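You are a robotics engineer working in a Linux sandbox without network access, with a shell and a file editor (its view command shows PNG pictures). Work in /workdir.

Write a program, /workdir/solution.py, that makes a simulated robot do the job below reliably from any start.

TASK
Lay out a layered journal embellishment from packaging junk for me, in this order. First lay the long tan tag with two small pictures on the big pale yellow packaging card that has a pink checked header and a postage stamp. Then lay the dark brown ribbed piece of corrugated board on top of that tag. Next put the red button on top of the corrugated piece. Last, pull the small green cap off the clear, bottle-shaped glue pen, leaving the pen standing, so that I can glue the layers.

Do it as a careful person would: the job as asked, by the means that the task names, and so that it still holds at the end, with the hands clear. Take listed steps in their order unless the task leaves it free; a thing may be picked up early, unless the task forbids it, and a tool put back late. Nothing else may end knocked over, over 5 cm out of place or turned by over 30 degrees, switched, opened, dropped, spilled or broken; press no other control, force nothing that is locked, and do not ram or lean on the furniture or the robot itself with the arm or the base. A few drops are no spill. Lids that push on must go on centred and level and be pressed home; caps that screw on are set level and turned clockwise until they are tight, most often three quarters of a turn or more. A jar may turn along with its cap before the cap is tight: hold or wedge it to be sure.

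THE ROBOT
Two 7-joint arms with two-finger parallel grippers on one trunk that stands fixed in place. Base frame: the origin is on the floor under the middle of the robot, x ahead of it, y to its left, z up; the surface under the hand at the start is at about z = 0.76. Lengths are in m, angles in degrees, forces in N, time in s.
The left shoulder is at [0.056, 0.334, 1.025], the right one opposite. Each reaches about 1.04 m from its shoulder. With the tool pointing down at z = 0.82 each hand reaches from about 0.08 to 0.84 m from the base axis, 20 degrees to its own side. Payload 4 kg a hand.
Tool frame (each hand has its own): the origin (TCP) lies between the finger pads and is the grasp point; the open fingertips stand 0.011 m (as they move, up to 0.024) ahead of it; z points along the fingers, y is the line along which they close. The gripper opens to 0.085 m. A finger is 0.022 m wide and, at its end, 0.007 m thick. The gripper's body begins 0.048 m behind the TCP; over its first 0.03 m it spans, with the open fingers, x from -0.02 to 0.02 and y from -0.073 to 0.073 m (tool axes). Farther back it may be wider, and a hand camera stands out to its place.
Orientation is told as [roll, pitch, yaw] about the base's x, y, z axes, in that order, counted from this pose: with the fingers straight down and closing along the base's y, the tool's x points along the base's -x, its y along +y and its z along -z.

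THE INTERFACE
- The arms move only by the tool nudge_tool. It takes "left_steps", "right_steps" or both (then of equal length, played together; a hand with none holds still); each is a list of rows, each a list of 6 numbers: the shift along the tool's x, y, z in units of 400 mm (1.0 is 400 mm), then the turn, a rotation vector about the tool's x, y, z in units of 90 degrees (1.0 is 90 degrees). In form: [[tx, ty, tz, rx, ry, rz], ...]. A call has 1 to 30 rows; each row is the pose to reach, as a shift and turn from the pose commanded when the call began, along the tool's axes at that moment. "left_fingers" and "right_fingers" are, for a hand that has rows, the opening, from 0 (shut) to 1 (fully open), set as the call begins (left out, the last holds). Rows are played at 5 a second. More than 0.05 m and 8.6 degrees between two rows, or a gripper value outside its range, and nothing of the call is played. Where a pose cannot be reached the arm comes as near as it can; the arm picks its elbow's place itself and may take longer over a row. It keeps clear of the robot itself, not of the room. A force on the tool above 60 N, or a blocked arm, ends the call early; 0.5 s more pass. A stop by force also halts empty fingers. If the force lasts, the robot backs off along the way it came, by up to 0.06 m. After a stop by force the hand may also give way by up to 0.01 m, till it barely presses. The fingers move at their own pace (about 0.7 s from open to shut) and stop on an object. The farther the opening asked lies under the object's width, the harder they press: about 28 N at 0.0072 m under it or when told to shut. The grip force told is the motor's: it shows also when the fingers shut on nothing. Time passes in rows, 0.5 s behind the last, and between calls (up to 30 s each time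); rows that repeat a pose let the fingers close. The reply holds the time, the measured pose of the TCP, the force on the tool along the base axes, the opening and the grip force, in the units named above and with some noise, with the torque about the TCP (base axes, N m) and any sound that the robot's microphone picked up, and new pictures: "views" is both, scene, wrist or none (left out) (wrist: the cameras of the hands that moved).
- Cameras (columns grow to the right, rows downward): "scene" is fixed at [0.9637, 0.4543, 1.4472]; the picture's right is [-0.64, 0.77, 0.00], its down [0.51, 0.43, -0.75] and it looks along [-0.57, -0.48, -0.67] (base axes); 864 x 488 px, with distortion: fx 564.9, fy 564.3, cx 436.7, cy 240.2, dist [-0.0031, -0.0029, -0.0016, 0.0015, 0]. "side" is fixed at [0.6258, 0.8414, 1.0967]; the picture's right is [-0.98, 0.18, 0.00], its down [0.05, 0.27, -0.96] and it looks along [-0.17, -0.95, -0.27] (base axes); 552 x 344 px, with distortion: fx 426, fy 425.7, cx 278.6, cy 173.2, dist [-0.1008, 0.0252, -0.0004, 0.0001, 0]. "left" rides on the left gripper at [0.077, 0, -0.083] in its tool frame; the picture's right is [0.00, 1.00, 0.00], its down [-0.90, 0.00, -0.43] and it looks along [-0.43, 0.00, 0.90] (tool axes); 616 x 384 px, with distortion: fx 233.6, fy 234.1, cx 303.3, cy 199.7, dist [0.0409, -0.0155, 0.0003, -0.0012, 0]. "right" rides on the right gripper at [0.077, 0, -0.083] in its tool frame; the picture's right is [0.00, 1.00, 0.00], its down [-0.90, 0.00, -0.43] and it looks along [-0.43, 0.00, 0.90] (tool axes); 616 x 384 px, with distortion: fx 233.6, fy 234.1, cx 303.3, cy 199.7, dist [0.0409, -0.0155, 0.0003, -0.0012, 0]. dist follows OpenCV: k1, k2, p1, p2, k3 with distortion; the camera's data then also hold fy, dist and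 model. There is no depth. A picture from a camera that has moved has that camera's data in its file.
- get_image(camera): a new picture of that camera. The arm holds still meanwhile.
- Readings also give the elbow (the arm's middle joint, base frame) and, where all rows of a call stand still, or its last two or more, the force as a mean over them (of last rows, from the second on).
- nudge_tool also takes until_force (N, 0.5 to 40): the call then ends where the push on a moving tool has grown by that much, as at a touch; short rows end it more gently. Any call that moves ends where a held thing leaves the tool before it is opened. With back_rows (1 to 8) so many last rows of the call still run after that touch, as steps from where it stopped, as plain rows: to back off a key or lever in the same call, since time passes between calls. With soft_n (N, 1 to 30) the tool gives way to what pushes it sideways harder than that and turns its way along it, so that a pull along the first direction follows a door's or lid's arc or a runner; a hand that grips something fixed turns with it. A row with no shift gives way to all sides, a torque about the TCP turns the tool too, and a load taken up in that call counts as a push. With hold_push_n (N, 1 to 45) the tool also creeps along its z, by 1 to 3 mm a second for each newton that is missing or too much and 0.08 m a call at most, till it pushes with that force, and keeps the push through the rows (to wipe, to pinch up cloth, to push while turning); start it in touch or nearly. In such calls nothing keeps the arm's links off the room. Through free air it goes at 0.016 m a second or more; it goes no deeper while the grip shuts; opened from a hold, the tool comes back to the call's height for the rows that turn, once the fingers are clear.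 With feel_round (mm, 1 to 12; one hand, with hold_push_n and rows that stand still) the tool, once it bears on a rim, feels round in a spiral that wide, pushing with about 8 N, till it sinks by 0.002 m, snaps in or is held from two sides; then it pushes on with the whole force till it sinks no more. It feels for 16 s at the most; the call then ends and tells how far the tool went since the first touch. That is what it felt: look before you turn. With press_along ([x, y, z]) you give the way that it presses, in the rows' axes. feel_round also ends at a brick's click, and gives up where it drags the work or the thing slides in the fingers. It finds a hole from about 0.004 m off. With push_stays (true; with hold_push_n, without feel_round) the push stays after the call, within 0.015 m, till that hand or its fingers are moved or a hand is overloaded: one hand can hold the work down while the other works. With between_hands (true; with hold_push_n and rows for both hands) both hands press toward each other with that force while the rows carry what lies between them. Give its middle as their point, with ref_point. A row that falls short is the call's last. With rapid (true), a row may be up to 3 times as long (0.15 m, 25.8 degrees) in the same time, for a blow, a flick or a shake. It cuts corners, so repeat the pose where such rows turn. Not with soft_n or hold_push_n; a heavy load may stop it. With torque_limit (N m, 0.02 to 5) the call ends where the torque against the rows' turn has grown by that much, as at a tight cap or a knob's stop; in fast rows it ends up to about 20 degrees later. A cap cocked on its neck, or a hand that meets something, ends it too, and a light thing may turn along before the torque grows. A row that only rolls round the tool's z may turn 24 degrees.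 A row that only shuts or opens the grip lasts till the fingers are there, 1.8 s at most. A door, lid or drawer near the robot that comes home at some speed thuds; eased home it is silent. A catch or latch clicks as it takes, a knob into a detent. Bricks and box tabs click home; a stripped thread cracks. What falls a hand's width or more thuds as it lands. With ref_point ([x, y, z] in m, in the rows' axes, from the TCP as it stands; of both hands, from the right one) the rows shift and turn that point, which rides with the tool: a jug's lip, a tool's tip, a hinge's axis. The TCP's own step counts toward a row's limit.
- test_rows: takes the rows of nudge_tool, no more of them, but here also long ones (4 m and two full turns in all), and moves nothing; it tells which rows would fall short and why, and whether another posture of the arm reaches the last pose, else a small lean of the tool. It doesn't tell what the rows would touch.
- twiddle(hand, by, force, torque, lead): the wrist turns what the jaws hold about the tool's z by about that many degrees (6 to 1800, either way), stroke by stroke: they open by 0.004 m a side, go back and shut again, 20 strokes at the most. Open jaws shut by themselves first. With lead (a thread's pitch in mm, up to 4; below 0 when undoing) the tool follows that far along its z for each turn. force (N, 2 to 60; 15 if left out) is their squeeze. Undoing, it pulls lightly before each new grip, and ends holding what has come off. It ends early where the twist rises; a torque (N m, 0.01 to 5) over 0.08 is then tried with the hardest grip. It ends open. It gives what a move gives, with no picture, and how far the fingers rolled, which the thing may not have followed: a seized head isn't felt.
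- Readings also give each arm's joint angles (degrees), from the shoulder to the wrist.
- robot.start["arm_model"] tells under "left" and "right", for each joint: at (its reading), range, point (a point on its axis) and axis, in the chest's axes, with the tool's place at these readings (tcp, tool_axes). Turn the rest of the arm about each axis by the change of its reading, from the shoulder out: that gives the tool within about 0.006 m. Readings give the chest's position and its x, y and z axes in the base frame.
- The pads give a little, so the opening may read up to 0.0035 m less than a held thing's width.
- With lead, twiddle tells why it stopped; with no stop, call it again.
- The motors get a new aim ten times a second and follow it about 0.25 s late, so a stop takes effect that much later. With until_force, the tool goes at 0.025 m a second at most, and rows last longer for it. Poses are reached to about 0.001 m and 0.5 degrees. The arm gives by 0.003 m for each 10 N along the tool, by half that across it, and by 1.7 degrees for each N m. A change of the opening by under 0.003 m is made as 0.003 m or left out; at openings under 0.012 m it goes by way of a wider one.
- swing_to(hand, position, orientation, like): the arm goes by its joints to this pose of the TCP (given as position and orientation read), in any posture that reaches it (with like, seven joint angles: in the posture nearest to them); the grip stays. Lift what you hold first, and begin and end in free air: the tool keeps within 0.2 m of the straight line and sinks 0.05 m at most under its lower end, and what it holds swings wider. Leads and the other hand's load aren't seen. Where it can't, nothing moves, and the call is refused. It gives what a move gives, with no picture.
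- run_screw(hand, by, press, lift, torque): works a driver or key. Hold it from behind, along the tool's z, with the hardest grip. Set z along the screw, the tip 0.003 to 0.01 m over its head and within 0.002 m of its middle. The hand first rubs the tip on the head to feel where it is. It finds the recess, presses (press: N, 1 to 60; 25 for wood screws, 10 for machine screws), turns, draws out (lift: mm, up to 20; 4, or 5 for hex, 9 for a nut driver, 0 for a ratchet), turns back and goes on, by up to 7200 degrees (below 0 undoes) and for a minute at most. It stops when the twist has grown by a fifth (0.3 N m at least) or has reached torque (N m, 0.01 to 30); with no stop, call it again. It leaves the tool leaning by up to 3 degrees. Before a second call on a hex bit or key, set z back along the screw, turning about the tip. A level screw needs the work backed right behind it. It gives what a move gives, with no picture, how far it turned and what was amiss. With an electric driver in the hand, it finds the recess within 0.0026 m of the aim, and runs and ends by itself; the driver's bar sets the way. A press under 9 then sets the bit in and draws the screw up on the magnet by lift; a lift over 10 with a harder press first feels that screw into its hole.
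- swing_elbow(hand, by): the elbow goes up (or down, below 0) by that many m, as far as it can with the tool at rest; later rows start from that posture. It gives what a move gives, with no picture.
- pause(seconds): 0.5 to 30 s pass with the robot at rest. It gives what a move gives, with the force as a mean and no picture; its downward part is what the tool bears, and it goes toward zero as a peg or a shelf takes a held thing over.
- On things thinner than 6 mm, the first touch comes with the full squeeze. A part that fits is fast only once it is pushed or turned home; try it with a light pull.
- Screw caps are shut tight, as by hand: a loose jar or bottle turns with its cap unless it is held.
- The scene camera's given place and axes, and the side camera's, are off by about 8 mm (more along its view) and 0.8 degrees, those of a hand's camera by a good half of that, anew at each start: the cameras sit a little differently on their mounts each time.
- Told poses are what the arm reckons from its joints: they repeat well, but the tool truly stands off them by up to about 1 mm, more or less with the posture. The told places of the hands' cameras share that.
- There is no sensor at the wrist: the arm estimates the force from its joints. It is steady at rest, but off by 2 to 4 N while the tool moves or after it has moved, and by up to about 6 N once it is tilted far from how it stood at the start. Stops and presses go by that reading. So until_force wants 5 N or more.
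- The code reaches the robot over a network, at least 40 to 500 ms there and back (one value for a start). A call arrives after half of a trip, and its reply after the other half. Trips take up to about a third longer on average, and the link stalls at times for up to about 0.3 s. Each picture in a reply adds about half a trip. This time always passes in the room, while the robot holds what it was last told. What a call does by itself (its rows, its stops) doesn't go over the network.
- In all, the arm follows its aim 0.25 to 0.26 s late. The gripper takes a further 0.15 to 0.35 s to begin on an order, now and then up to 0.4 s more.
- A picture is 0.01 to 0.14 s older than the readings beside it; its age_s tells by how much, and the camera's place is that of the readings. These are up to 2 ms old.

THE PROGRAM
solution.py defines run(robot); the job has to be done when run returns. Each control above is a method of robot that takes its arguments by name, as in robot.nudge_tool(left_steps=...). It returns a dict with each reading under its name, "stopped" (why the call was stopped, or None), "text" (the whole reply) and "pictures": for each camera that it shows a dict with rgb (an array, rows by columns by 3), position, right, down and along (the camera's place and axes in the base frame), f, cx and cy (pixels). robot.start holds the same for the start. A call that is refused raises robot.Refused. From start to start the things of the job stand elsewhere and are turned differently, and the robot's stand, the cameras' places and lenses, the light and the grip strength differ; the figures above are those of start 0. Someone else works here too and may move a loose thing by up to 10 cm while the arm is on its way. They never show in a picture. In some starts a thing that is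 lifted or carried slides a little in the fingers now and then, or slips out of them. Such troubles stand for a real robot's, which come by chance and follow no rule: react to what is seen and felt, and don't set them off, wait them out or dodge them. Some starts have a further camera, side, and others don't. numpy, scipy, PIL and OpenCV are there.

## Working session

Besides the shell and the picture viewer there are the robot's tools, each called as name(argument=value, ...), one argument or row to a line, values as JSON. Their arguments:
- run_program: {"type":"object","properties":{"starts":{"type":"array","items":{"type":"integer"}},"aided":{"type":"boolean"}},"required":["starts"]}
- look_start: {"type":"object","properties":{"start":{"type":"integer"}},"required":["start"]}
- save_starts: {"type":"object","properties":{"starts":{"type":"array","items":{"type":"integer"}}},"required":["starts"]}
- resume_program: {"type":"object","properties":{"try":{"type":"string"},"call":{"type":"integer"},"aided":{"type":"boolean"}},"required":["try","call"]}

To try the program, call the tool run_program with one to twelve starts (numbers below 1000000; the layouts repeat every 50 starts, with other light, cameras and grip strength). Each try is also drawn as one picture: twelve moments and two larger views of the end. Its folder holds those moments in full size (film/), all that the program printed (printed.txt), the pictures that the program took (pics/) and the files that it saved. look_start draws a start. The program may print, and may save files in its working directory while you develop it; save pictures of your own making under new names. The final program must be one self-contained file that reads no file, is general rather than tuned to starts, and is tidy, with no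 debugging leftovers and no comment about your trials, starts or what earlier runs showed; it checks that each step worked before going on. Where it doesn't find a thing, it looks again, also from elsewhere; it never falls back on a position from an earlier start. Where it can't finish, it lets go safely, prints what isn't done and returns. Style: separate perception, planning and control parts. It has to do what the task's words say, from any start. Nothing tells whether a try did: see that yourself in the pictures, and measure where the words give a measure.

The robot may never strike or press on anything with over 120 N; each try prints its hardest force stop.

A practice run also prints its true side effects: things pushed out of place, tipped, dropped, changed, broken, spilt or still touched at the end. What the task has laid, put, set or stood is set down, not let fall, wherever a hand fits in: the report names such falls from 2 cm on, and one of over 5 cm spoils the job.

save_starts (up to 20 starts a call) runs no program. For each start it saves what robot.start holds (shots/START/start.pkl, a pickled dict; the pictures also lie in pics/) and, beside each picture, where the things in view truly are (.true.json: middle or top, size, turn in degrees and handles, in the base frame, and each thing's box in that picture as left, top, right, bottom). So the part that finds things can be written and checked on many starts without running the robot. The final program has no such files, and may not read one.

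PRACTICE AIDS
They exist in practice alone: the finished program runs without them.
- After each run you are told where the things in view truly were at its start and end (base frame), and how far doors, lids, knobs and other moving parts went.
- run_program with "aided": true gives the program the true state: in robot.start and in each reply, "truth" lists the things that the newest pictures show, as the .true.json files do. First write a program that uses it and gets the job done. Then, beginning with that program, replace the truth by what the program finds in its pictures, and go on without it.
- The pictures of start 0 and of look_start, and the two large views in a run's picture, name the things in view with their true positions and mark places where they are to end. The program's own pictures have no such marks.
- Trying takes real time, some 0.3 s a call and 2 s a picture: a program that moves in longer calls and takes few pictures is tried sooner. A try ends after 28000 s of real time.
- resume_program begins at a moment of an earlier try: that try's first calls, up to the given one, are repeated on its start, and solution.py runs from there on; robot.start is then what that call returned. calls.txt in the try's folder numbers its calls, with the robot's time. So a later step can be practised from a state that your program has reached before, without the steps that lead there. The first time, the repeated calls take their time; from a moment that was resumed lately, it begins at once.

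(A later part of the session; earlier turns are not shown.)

```bash
cd /workdir && wc -l src/*.py && cat src/a_head.py src/b_camera.py
```

```text
   72 src/a_head.py
  163 src/b_camera.py
  303 src/c_things.py
  358 src/d_planning.py
  144 src/e_control.py
  456 src/f_job.py
 1496 total
"""Lays a tag on a card, a piece of corrugated board on the tag and a button on the piece, then uncaps the glue pen.

Lengths are in metres, angles in degrees and forces in newtons; places are in the robot's base frame.
The parts are: geometry, perception (pictures to things), planning (things to poses), control (poses to motion)
and the job itself.
"""
from collections import Counter, namedtuple
from contextlib import suppress
from copy import copy
from functools import cached_property
from itertools import combinations, product

import cv2
import numpy as np
from scipy.optimize import least_squares
from scipy.spatial.transform import Rotation

# ======================================================================================================================
# Geometry
# ======================================================================================================================

TABLE = 0.7603
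UP = np.array([0.0, 0.0, 1.0])
TOOL_DOWN = np.diag([-1.0, 1.0, -1.0])
FULL_OPENING = 0.085
FINGER_WIDTH, FINGER_THICKNESS = 0.022, 0.007
CAMERA_ON_TOOL = np.array([0.077, 0.0, -0.083])

Pose = namedtuple("Pose", "position angles")  # of the TCP; angles are roll, pitch and yaw


class Trouble(Exception):
    """A step cannot be carried on."""


def heading(angle):
    """The level unit vector at this angle from the base's x axis."""
    return np.array([np.cos(np.radians(angle)), np.sin(np.radians(angle)), 0.0])


def bearing(vector):
    return float(np.degrees(np.arctan2(vector[1], vector[0])))


def wrap(angle, about=0.0, period=360.0):
    """The equivalent angle that lies nearest to `about`."""
    return (angle - about + period / 2) % period - period / 2 + about


def at_height(point, z):
    return np.array([point[0], point[1], z])


def level_distance(a, b):
    return float(np.hypot(a[0] - b[0], a[1] - b[1]))


def tool_axes(angles):
    """The tool's x, y and z axes, as columns."""
    return Rotation.from_euler("xyz", angles, degrees=True).as_matrix() @ TOOL_DOWN


def shifted(pose, shift):
    return Pose(pose.position + shift, pose.angles)


def tip_length(opening):
    """How far the fingertips stand ahead of the TCP."""
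    return float(np.interp(opening, [0.0, 0.0205, 0.0355, 0.0505, 0.0655, 0.0752, 0.0853],
                           [0.0241, 0.0240, 0.0229, 0.0209, 0.0175, 0.0146, 0.0108]))


# ======================================================================================================================
# Perception: cameras
# ======================================================================================================================

class View:
    """A picture of a hand's camera. `mount` corrects the camera's told place: a shift and a turn in its own axes."""

    def __init__(self, picture, hand, opening, mount):
        self.picture, self.hand, self.opening = picture, hand, opening
        self.rgb = np.asarray(picture["rgb"], np.uint8)
        told = np.array([picture["right"], picture["down"], picture["along"]], float).T
        self.axes = told @ Rotation.from_rotvec(mount[3:], degrees=True).as_matrix()
        self.position = np.asarray(picture["position"], float) + told @ mount[:3]
        self.matrix = np.array([[picture["f"], 0, picture["cx"]],
                                [0, picture.get("fy", picture["f"]), picture["cy"]], [0, 0, 1.0]])
        self.distortion = np.asarray(picture.get("dist", np.zeros(5)), float)

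    def remounted(self, mount):
        return View(self.picture, self.hand, self.opening, mount)

    def tilted(self, pivot, turn):
        """The same picture with the room turned about a point (by a rotation vector), to make a sloping thing level."""
        view, rotation = copy(self), Rotation.from_rotvec(turn, degrees=True).as_matrix()
        view.unhidden, view.table_tone = self.unhidden, self.table_tone
        view.position, view.axes = pivot + rotation @ (self.position - pivot), rotation @ self.axes
        return view

    def pixels(self, points):
        """Where these points show; those outside the lens's field get a place outside the picture."""
        local = (np.asarray(points) - self.position) @ self.axes
        x, y = (np.clip(local[..., k] / np.maximum(local[..., 2], 1e-6), -5, 5) for k in (0, 1))
        k1, k2, p1, p2, k3 = self.distortion
        r2 = np.minimum(x * x + y * y, 3.0)
        radial = 1 + r2 * (k1 + r2 * (k2 + r2 * k3))
        bent = np.stack([x * radial + 2 * p1 * x * y + p2 * (r2 + 2 * x * x),
                         y * radial + p1 * (r2 + 2 * y * y) + 2 * p2 * x * y], -1)
        return bent * np.diag(self.matrix)[:2] + self.matrix[:2, 2]

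    def rays(self, pixels):
        flat = cv2.undistortPoints(np.asarray(pixels, float).reshape(-1, 1, 2), self.matrix, self.distortion)[:, 0]
        rays = np.c_[flat, np.ones(len(flat))] @ self.axes.T
        return rays / np.linalg.norm(rays, axis=1, keepdims=True)

    def on_plane(self, pixels, z):
        rays = self.rays(pixels)
        return self.position + rays * ((z - self.position[2]) / rays[:, 2:])

    @cached_property
    def unhidden(self):
        """The pixels that the hand's own fingers leave free."""
        free = np.zeros(self.rgb.shape[:2], np.uint8)
        free[3:-3, 3:-3] = 1
        inner, tip = self.opening / 2 - 0.002, tip_length(self.opening) + 0.002
        finger = [(0.013, inner, tip), (0.013, inner + 0.013, tip), (0.013, inner, -0.035), (0.016, inner + 0.024, -0.03)]
        links = [(0.02, inner + 0.002, -0.025), (0.02, inner + 0.032, -0.025), (0.02, 0.012, -0.055), (0.02, 0.076, -0.055)]
        for solid, side in product((finger, links), (-1, 1)):
            corners = np.array([(face * x, side * y, z) for x, y, z in solid for face in (-1, 1)])
            outline = self.pixels(self.hand.position + corners @ tool_axes(self.hand.angles).T)
            cv2.fillConvexPoly(free, cv2.convexHull(np.int32(outline)), 0)
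        return free

    @cached_property
    def table_tone(self):
        """Redness, yellowness and brightness of the pale table top in this picture's light."""
        pixels = np.argwhere(self.unhidden)[::7, ::-1]
        rgb = cv2.blur(self.rgb, (3, 3))[pixels[:, 1], pixels[:, 0]]
        tone, (x, y, _) = tones(rgb), self.on_plane(pixels, TABLE).T
        pale = (np.abs(tone[:, 0] - 0.09) < 0.12) & (np.abs(tone[:, 1] - 0.08) < 0.1) & (tone[:, 2] > 4.3)
        on_table = pale & (self.rays(pixels)[:, 2] < 0) & (0.4 < x) & (x < 1.0) & (np.abs(y) < 0.7)
        pale = on_table if on_table.sum() > 400 else pale
        for chosen in (pale & (rgb.max(axis=1) < 250), pale):
            if chosen.sum() > 200:
                return np.array([*np.median(tone[chosen, :2], axis=0), np.median(tone[pale, 2])])
        return np.median(tone, axis=0)


def tones(rgb):
    """Redness, yellowness and brightness on a log scale, on which a change of light only adds a constant."""
    red, green, blue = np.moveaxis(np.log(np.asarray(rgb, np.float32) + 4), -1, 0)
    return np.stack([red - green, green - blue, green], -1)


class Plan:
    """A view redrawn from straight above, for things that lie at height z. Rows run along x, columns along y."""

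    def __init__(self, view, centre, reach, z=TABLE, cell=0.001):
        self.view, self.z, self.cell = view, z, cell
        self.origin = np.asarray(centre[:2], float) - reach
        size = np.int32(np.round(2 * np.broadcast_to(reach, 2) / cell)) + 1
        self.points = self.places(np.stack(np.meshgrid(np.arange(size[1]), np.arange(size[0])), -1))
        source = view.pixels(self.points).astype(np.float32)
        self.rgb = cv2.remap(cv2.GaussianBlur(view.rgb, (0, 0), 0.7), source, None, cv2.INTER_LINEAR)
        self.seen = cv2.remap(view.unhidden, source, None, cv2.INTER_NEAREST) > 0

    def places(self, cells):
        """The points of cells given as (column, row)."""
        flat = self.origin + np.asarray(cells, float)[..., ::-1] * self.cell
        return np.concatenate([flat, np.full(flat.shape[:-1] + (1,), self.z)], -1)

    def sample(self, layer, points):
        """A layer's values at a table of points; zero outside the plan."""
        cells = ((points[..., :2] - self.origin) / self.cell)[..., ::-1]
        return cv2.remap(layer.astype(np.float32), cells.astype(np.float32), None, cv2.INTER_LINEAR)

    @cached_property
    def colour(self):
        """How much redder, yellower and darker each cell is than the table would be there, shadows allowed for."""
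        red, yellow, light = np.moveaxis(tones(self.rgb) - self.view.table_tone, -1, 0).astype(np.float32)
        red = np.where(self.rgb[..., 0] > 251, np.maximum(red, 0), red)
        yellow = np.where(self.rgb[..., 1] > 251, np.maximum(yellow + 0.04, 0), yellow)
        ground = np.float32(self.seen & (np.abs(red) < 0.045) & (np.abs(yellow - 0.09) < 0.14) & (light > -0.6))
        spread = 0.015 / self.cell
        lit = cv2.GaussianBlur(ground * (light - 0.45 * yellow), (0, 0), spread)
        return red, yellow, lit / (cv2.GaussianBlur(ground, (0, 0), spread) + 0.002) - light


def grain(plan):
    """The fine pattern of a plan, freed of shading and contrast."""
    grey = cv2.GaussianBlur(np.log(plan.rgb.mean(axis=2) + 8), (0, 0), 1.0)
    fine = grey - cv2.GaussianBlur(grey, (0, 0), 6)
    spread = np.sqrt(cv2.GaussianBlur(fine * fine, (0, 0), 8)) + 0.01
    return np.clip(128 + 50 * fine / spread, 0, 255).astype(np.uint8)


def shared_spots(first, second):
    """The pixels of two plans' views that show the same spots."""
    both = cv2.erode(np.uint8(first.seen & second.seen), np.ones((51, 51), np.uint8))
    a, b = grain(first), grain(second)
    spots = cv2.goodFeaturesToTrack(a, 300, 0.03, 10, mask=both, blockSize=11)
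    if spots is None:
        return [], []
    there, found, _ = cv2.calcOpticalFlowPyrLK(a, b, spots, None, winSize=(31, 31), maxLevel=2)
    back, _, _ = cv2.calcOpticalFlowPyrLK(b, a, there, None, winSize=(31, 31), maxLevel=2)
    good = (found[:, 0] > 0) & (np.linalg.norm(back - spots, axis=2)[:, 0] < 0.3)
    good &= np.linalg.norm(there - spots, axis=2)[:, 0] < 30
    return first.view.pixels(first.places(spots[good, 0])), second.view.pixels(second.places(there[good, 0]))


def fit_mount(views, centre):
    """The camera's offset from its told place that makes these views of the table agree, and how many spots do."""
    usual = np.array([0.004] * 3 + [0.5] * 3)

    def gaps(trial):
        return np.concatenate([a.remounted(trial).on_plane(p, TABLE) - b.remounted(trial).on_plane(q, TABLE)
                               for a, b, p, q in pairs])[:, :2]

    def cost(scaled, tolerance):
        errors = gaps(scaled * usual) / tolerance
        squares = np.sum(errors ** 2, axis=1, keepdims=True) + 1e-9
        return np.r_[(errors * np.sqrt(np.log1p(squares) / squares)).ravel(), 2 * scaled]

    mount = np.zeros(6)
    for tolerances in ((0.003, 0.001), (0.001,), (0.0005,)):
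        plans = [Plan(view.remounted(mount), centre, 0.22) for view in views]
        pairs = [(a.view, b.view, *shared_spots(a, b)) for a, b in combinations(plans, 2)]
        pairs = [pair for pair in pairs if len(pair[2])]
        if not pairs:
            return mount, 0
        for tolerance in tolerances:
            mount = least_squares(cost, mount / usual, args=(tolerance,), xtol=1e-3).x * usual
    return mount, int(np.sum(np.linalg.norm(gaps(mount), axis=1) < 0.001))
```

```bash
cd /workdir && cat src/c_things.py
```

```text
# ======================================================================================================================
# Perception: things
# ======================================================================================================================

def ramp(value, low, high):
    """-1 at `low`, rising to 1 at `high`."""
    return np.clip(2 * (value - low) / (high - low) - 1, -1, 1)


def is_red(red, yellow, dark):
    return np.minimum.reduce([ramp(red, 0.2, 0.42), ramp(yellow, -0.1, 0.0), ramp(dark, 1.9, 1.5)])


def is_brown(red, yellow, dark):
    return np.minimum.reduce([ramp(dark, 0.32, 0.5), ramp(yellow, 0.06, 0.16), ramp(red, 0.28, 0.2)])


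def is_tan(red, yellow, dark):
    """Dark cells count neither way, since the piece and the button may lie on the tag."""
    tan = np.minimum.reduce([ramp(red + yellow + 0.3 * dark, 0.21, 0.35), ramp(red, 0.24, 0.17), ramp(red, -0.05, 0.02)])
    return tan * (1 - ramp(dark, 0.5, 0.7)) / 2


def is_yellow(red, yellow, dark):
    """Warmer cells count neither way, since the other layers may lie on the card."""
    pale = np.minimum(ramp(yellow, 0.05, 0.14), ramp(red, -0.12, -0.06))
    return pale * (1 - ramp(red + 0.3 * dark, 0.05, 0.12)) / 2


def is_green(red, yellow, dark):
    return np.minimum(ramp(red, -0.2, -0.4), ramp(yellow, -0.04, 0.04))


def box(x_from, x_to, y_from, y_to):
    return np.array([(x_from, y_from), (x_to, y_from), (x_to, y_to), (x_from, y_to)])


def disc(radius):
    return radius * np.array([heading(angle)[:2] for angle in range(0, 360, 30)])


# A flat thing: its outline about its middle (anticlockwise), the patches in it that have other colours, its thickness,
# the test for its colour, how much its face must show that colour and its surroundings must not, and its possible turns.
Shape = namedtuple("Shape", "name outline patches thickness colour least_shown least_contrast turns")

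TAG_HALF_LENGTH, TAG_HALF_WIDTH = 0.071, 0.0312
CARD_HALF_LENGTH, CARD_HALF_WIDTH = 0.095, 0.0625  # of the yellow part
TAG = Shape("tag", box(-TAG_HALF_LENGTH, TAG_HALF_LENGTH, -TAG_HALF_WIDTH, TAG_HALF_WIDTH),
            [box(-0.02, 0.016, -0.023, 0.012), box(0.026, 0.07, -0.023, 0.012), box(0.036, 0.07, 0.012, 0.029)],
            0.001, is_tan, 0.35, 0.45, range(0, 360, 6))
CARD = Shape("card", box(-CARD_HALF_LENGTH, CARD_HALF_LENGTH, -CARD_HALF_WIDTH, CARD_HALF_WIDTH), [],
             0.002, is_yellow, 0.4, 0.45, range(-90, 90, 4))
PIECE = Shape("corrugated piece", np.array([(-0.041, -0.0237), (0.0495, -0.009), (0.052, 0.0088), (-0.034, 0.0228)]), [],
              0.0025, is_brown, 0.6, 0.6, range(0, 360, 8))
BUTTON = Shape("red button", disc(0.008), [], 0.0025, is_red, 0.7, 0.75, [0])
CAP = Shape("cap", disc(0.0055), [], 0.0065, is_green, 0.7, 0.5, [0])  # once it is on the table, standing or lying
LOWER_LAYERS = {CARD.name: [], TAG.name: [CARD], PIECE.name: [CARD, TAG], BUTTON.name: [CARD, TAG, PIECE],
                CAP.name: [CARD, TAG, PIECE]}
CAP_HALF_LENGTH, CAP_HEIGHT = 0.0095, 0.11  # the height is that of its middle while it is on the pen
CAP_PROFILE = [(-1, 0.0068), (-0.2, 0.0064), (0.3, 0.0053), (0.75, 0.0035), (1, 0.0015)]  # radii from base to tip


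class Place(namedtuple("Place", "centre angle")):
    """Where a flat thing lies: its middle, at the height of what bears it, and the direction of its x axis."""

    def carry(self, points):
        """Points of the thing's own frame in the base frame."""
        return self.centre + points[..., :1] * heading(self.angle) + points[..., 1:2] * heading(self.angle + 90)

    def local(self, point):
        return np.array([(point - self.centre) @ heading(self.angle + turn) for turn in (0, 90)])


class Upright(Place):
    """Where the cap stands on its base."""


def beyond(shape, place, points):
    """How far points lie outside a flat thing's outline; below zero inside it."""
    corners = place.carry(shape.outline)[:, :2]
    sides = np.roll(corners, -1, axis=0) - corners
    normals = sides[:, ::-1] * (1, -1) / np.linalg.norm(sides, axis=1, keepdims=True)
    return np.sum((points[..., None, :2] - corners) * normals, axis=-1).max(axis=-1)


def stencils(shape, angle, cell):
    """Masks of the thing's plain face, of its patches and of a band round it, as they lie in a plan."""
    band = int(round(0.01 / cell))
    radius = int(np.linalg.norm(shape.outline, axis=1).max() / cell) + band + 2

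    def drawn(polygons):
        mask = np.zeros((2 * radius + 1,) * 2, np.uint8)
        for polygon in polygons:
            corners = Place(np.zeros(3), angle).carry(polygon)[:, 1::-1] / cell + radius
            cv2.fillPoly(mask, [np.int32(np.round(corners * 16))], 1, shift=4)
        return mask

    whole, patches = drawn([shape.outline]), drawn(shape.patches)
    gap = cv2.distanceTransform(1 - whole, cv2.DIST_L2, 3)
    return np.float32(cv2.erode(whole, None) > patches), np.float32(patches), np.float32((gap > 0.002 / cell - 0.1) & (gap <= band))


def match_shape(plan, shape, edge, reach, least_seen):
    """The place within reach of the plan's middle that agrees best with the thing's form and colour, and how well; or None."""
    away = np.abs(plan.points - plan.points.mean(axis=(0, 1))).max(axis=2)
    usable = plan.seen & (plan.points[..., 0] > edge + 0.001)
    fit, seen = np.float32(shape.colour(*plan.colour) * usable), np.float32(usable)
    best, cell, angle = 0.0, None, None
    for turn in shape.turns:
        face, patches, band = stencils(shape, turn, plan.cell)
        weights = face / face.sum() - 0.7 * band / band.sum() - 0.2 * patches / max(patches.sum(), 1)
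        scores = cv2.filter2D(fit, -1, weights, borderType=cv2.BORDER_CONSTANT)
        scores -= 0.35 * cv2.filter2D(seen, -1, np.abs(weights), borderType=cv2.BORDER_CONSTANT)
        _, score, _, peak = cv2.minMaxLoc(scores, np.uint8(away < reach + 0.02))
        if score > best:
            best, cell, angle = score, peak, turn
    if cell is None or away[cell[::-1]] > reach:
        return None
    face, _, band = stencils(shape, angle, plan.cell)
    size = len(face)
    fit, seen, on_table = (np.pad(layer, size // 2)[cell[1]:cell[1] + size, cell[0]:cell[0] + size]
                           for layer in (fit, seen, np.float32(plan.points[..., 0] > edge)))
    face_seen, band_seen = np.sum(face * seen), np.sum(band * seen)
    if face_seen < max(least_seen * np.sum(face * on_table), 0.3 * face.sum()):
        return None
    if band_seen < 0.8 * least_seen * np.sum(band * on_table) or np.sum(band * fit) > -shape.least_contrast * band_seen:
        return None
    agreeing, against = np.sum(face * np.maximum(fit, 0)), np.sum(face * np.maximum(-fit, 0))
    if agreeing < shape.least_shown * face_seen or against > 0.2 * agreeing:
        return None
    return best, Place(at_height(plan.places(cell), plan.z - shape.thickness), float(angle))


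def fit_outline(view, shape, place, edge):
    """Moves a rough place till the thing's outline lies on the edges that the view shows."""
    plan = Plan(view, place.centre, np.linalg.norm(shape.outline, axis=1).max() + 0.02, place.centre[2] + shape.thickness)
    ends = np.roll(shape.outline, -1, axis=0)
    spots, normals = [], []
    for start, end in zip(shape.outline, ends):
        length = np.linalg.norm(end - start)
        parts = int(np.ceil(length / 0.004))
        spots += [start + (end - start) * (k + 0.5) / parts for k in range(parts)]
        normals += [np.array([end[1] - start[1], start[0] - end[0]]) / length] * parts
    spots, normals = np.array(spots), np.array(normals)
    ink = tones(cv2.GaussianBlur(plan.rgb.astype(np.float32), (0, 0), 0.8)) @ (1, 1, -1)
    usable = plan.seen & (plan.points[..., 0] > edge + 0.001)
    levers = np.c_[normals, spots[:, 0] * normals[:, 1] - spots[:, 1] * normals[:, 0]]
    for span in (0.006, 0.004, 0.003):
        offsets = np.arange(-span, span + 1e-6, 0.00025)
        probes = place.carry(spots[:, None] + offsets[:, None] * normals[:, None])
        drop = -np.gradient(plan.sample(ink, probes), axis=1) * 4
        drop *= plan.sample(usable, probes).min(axis=1, keepdims=True) > 0.99
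        peak = drop.max(axis=1, keepdims=True)
        crest = np.maximum(drop - 0.7 * peak, 0) + 1e-9
        shifts = crest @ offsets / crest.sum(axis=1)
        trust = np.clip(peak[:, 0] / 0.04, 0, 1) ** 2
        step = np.zeros(3)
        for _ in range(6):
            weights = trust / (1 + ((levers @ step - shifts) / 0.001) ** 2)
            step = np.linalg.solve(levers.T * weights @ levers + np.diag([0.1, 0.1, 1e-4]), levers.T @ (weights * shifts))
        place = Place(place.carry(step[:2]), place.angle + np.degrees(step[2]))
    return place


def middle_and_area(polygon):
    moments = cv2.moments(polygon)
    return np.array([moments["m10"], moments["m01"]], np.float32) / moments["m00"], moments["m00"]


def fit_cap(view, rough):
    """The place that gives the cap its silhouette: it stands, or lies with its tip in the direction of the angle."""
    plan = Plan(view, rough.centre, 0.018, rough.centre[2] + CAP.thickness, 0.0004)
    solid = np.array([(*spot, along * CAP_HALF_LENGTH) for along, radius in CAP_PROFILE for spot in disc(radius)])

    def hull(points):
        return cv2.convexHull(np.float32((points - rough.centre)[:, :2] * 1000))[:, 0]

    outline = hull(plan.points[is_green(*plan.colour) > 0])
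    middle, area = middle_and_area(outline)
    fits = []
    for kind, angle in [(Upright, 0)] + [(Place, angle) for angle in range(0, 360, 5)]:
        axes = np.eye(3) if kind is Upright else np.array([heading(angle + 90), UP, heading(angle)])
        points = rough.centre + (CAP_HALF_LENGTH if kind is Upright else CAP.thickness) * UP + solid @ axes
        model = hull(view.on_plane(view.pixels(points), plan.z))
        model_middle, model_area = middle_and_area(model)
        model = np.float32((model - model_middle) * np.sqrt(area / model_area))
        overlap, _ = cv2.intersectConvexConvex(outline - middle, model)
        fits.append((overlap, kind(rough.centre + at_height(middle - model_middle, 0) / 1000, angle)))
    return max(fits, key=lambda fit: fit[0])[1]


def find_flat(views, shape, edge, near=None, reach=0.27, least_seen=0.85):
    """Where the thing lies within `reach` of a point, or else of the cameras; None if no view shows enough of it."""
    size = np.linalg.norm(shape.outline, axis=1).max()
    cell = float(np.interp(size, [0.01, 0.05, 0.11], [0.0013, 0.002, 0.004]))
    matches = []
    for view in views:
        centre = at_height(view.position, TABLE) if near is None else near
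        plan = Plan(view, centre, reach + size + 0.01, centre[2] + shape.thickness, cell)
        matches += [(*match, view) for match in [match_shape(plan, shape, edge, reach, least_seen)] if match]
    if not matches:
        return None
    _, rough, view = max(matches, key=lambda match: match[0])
    return fit_cap(view, rough) if shape is CAP else fit_outline(view, shape, rough, edge)


def find_tag_slide(view, end, direction, slope, edge):
    """How far the held tag's middle is from where it would be if it sloped down from `end` in this direction, as far as seen."""
    middle = end + TAG_HALF_LENGTH * heading(direction)
    place = find_flat([view.tilted(end, -slope * heading(direction + 90))], TAG, edge, middle, 0.04, 0.4)
    return place.centre - middle if place else np.zeros(3)


def find_table_edge(views):
    """The x of the table's near edge, which runs along y: there the pale top ends and the floor shows."""
    steps = 0
    for view in views:
        plan = Plan(view, (0.35, view.position[1]), np.array([0.2, 0.3]))
        red, yellow, dark = plan.colour
        bare = np.minimum(ramp(np.abs(red) + np.abs(yellow), 0.3, 0.06), ramp(dark, 0.9, 0.2))
        steps = steps + np.sum((bare[3:] - bare[:-3]) * (plan.seen[3:] & plan.seen[:-3]), axis=1)
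    if steps.max() < 150:
        return None
    return float(plan.origin[0] + plan.cell * (1.5 + np.average(np.arange(len(steps)),
                                                                 weights=np.maximum(steps - 0.7 * steps.max(), 0))))


class TableMap:
    """Which parts of the table have been seen bare."""
    CENTRE, REACH, CELL = np.array([0.55, 0.0]), np.array([0.4, 0.7]), 0.002

    def __init__(self, edge):
        self.edge, self.origin = edge, self.CENTRE - self.REACH
        self.bare = np.zeros(np.int32(np.round(2 * self.REACH / self.CELL)) + 1, bool)

    def update(self, view):
        plan = Plan(view, self.CENTRE, self.REACH, cell=self.CELL)
        red, yellow, dark = (cv2.medianBlur(layer.astype(np.float32), 3) for layer in plan.colour)
        steep = np.linalg.norm(plan.points - view.position, axis=2) < 2 * (view.position[2] - TABLE)
        fresh = plan.seen & steep
        self.bare[fresh] = ((np.abs(red) < 0.1) & (np.abs(yellow) < 0.1) & (dark < 0.4))[fresh]

    def clearance(self, without=()):
        """A function that gives the distance from points to the nearest thing, leaving out these (shape, place) pairs."""
        free = np.uint8(self.bare)
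        for shape, place in without:
            corners = np.int32(np.round((place.carry(shape.outline)[:, 1::-1] - self.origin[::-1]) / self.CELL))
            cv2.fillPoly(free, [corners], 1)
            cv2.polylines(free, [corners], True, 1, 6)
        rim = int((self.edge + 0.004 - self.origin[0]) / self.CELL)
        free[:rim] = 1
        gaps = cv2.distanceTransform(free, cv2.DIST_L2, 5) * self.CELL

        def gap_at(points):
            cells = np.int32((points[..., :2] - self.origin) / self.CELL + 0.5)
            return gaps[np.clip(cells[..., 0], 0, gaps.shape[0] - 1), np.clip(cells[..., 1], 0, gaps.shape[1] - 1)]

        return gap_at


def green_spots(view):
    """The bright green patches in a view, each as its ray and its apparent width in radians."""
    red, yellow, light = np.moveaxis(tones(cv2.GaussianBlur(view.rgb, (0, 0), 0.7)) - view.table_tone, -1, 0)
    green = np.uint8((red < -0.38) & (yellow > 0.06) & (light > -1.1)) & view.unhidden
    _, labels, stats, middles = cv2.connectedComponentsWithStats(cv2.morphologyEx(green, cv2.MORPH_CLOSE, None))
    spots = []
    for label, (stat, middle) in enumerate(zip(stats, middles)):
        if label and stat[cv2.CC_STAT_AREA] >= 25 and np.percentile(light[labels == label], 75) > -0.75:
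            ray = view.rays(middle)[0]
            spots.append((ray, np.sqrt(stat[cv2.CC_STAT_AREA] * (ray @ view.axes[:, 2]) ** 3) / view.matrix[0, 0]))
    return spots


def find_cap(views):
    """The middle of the green cap on the standing pen, from the two views that fix it best; or None."""
    best, cap = 0.0, None
    sights = [(view.position, *spot) for view in views for spot in green_spots(view)]
    for pair in combinations(sights, 2):
        spread = np.linalg.norm(np.cross(pair[0][1], pair[1][1]))
        if spread < 0.18 or np.linalg.norm(pair[0][0] - pair[1][0]) < 0.04:
            continue
        across = [np.eye(3) - np.outer(ray, ray) for _, ray, _ in pair]
        point = np.linalg.solve(sum(across), sum(m @ origin for m, (origin, _, _) in zip(across, pair)))
        miss = np.linalg.norm(across[0] @ (point - pair[0][0]))
        sized = all(0.009 < width * (point - origin) @ ray < 0.021 for origin, ray, width in pair)
        if sized and miss < 0.004 and abs(point[2] - TABLE - CAP_HEIGHT) < 0.015 and spread / (miss + 0.002) > best:
            best, cap = spread / (miss + 0.002), point
    return cap


def shows_green_at(view, point):
    offset = point - view.position
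    return any(np.linalg.norm(np.cross(ray, offset)) < 0.008 for ray, _ in green_spots(view))


def likeness(first, second, foot, top):
    """How alike two views from about one place show an upright thing between these points, from -1 to 1."""
    across = heading(bearing(foot - first.position) + 90) * np.linspace(-0.022, 0.022, 44)[:, None]
    points = np.linspace(foot, top, 100)[:, None] + across
    a, b = (cv2.remap(view.rgb, view.pixels(points).astype(np.float32), None, cv2.INTER_AREA) for view in (first, second))
    return float(cv2.matchTemplate(b, a[4:-4, 6:-6], cv2.TM_CCOEFF_NORMED).max())
```

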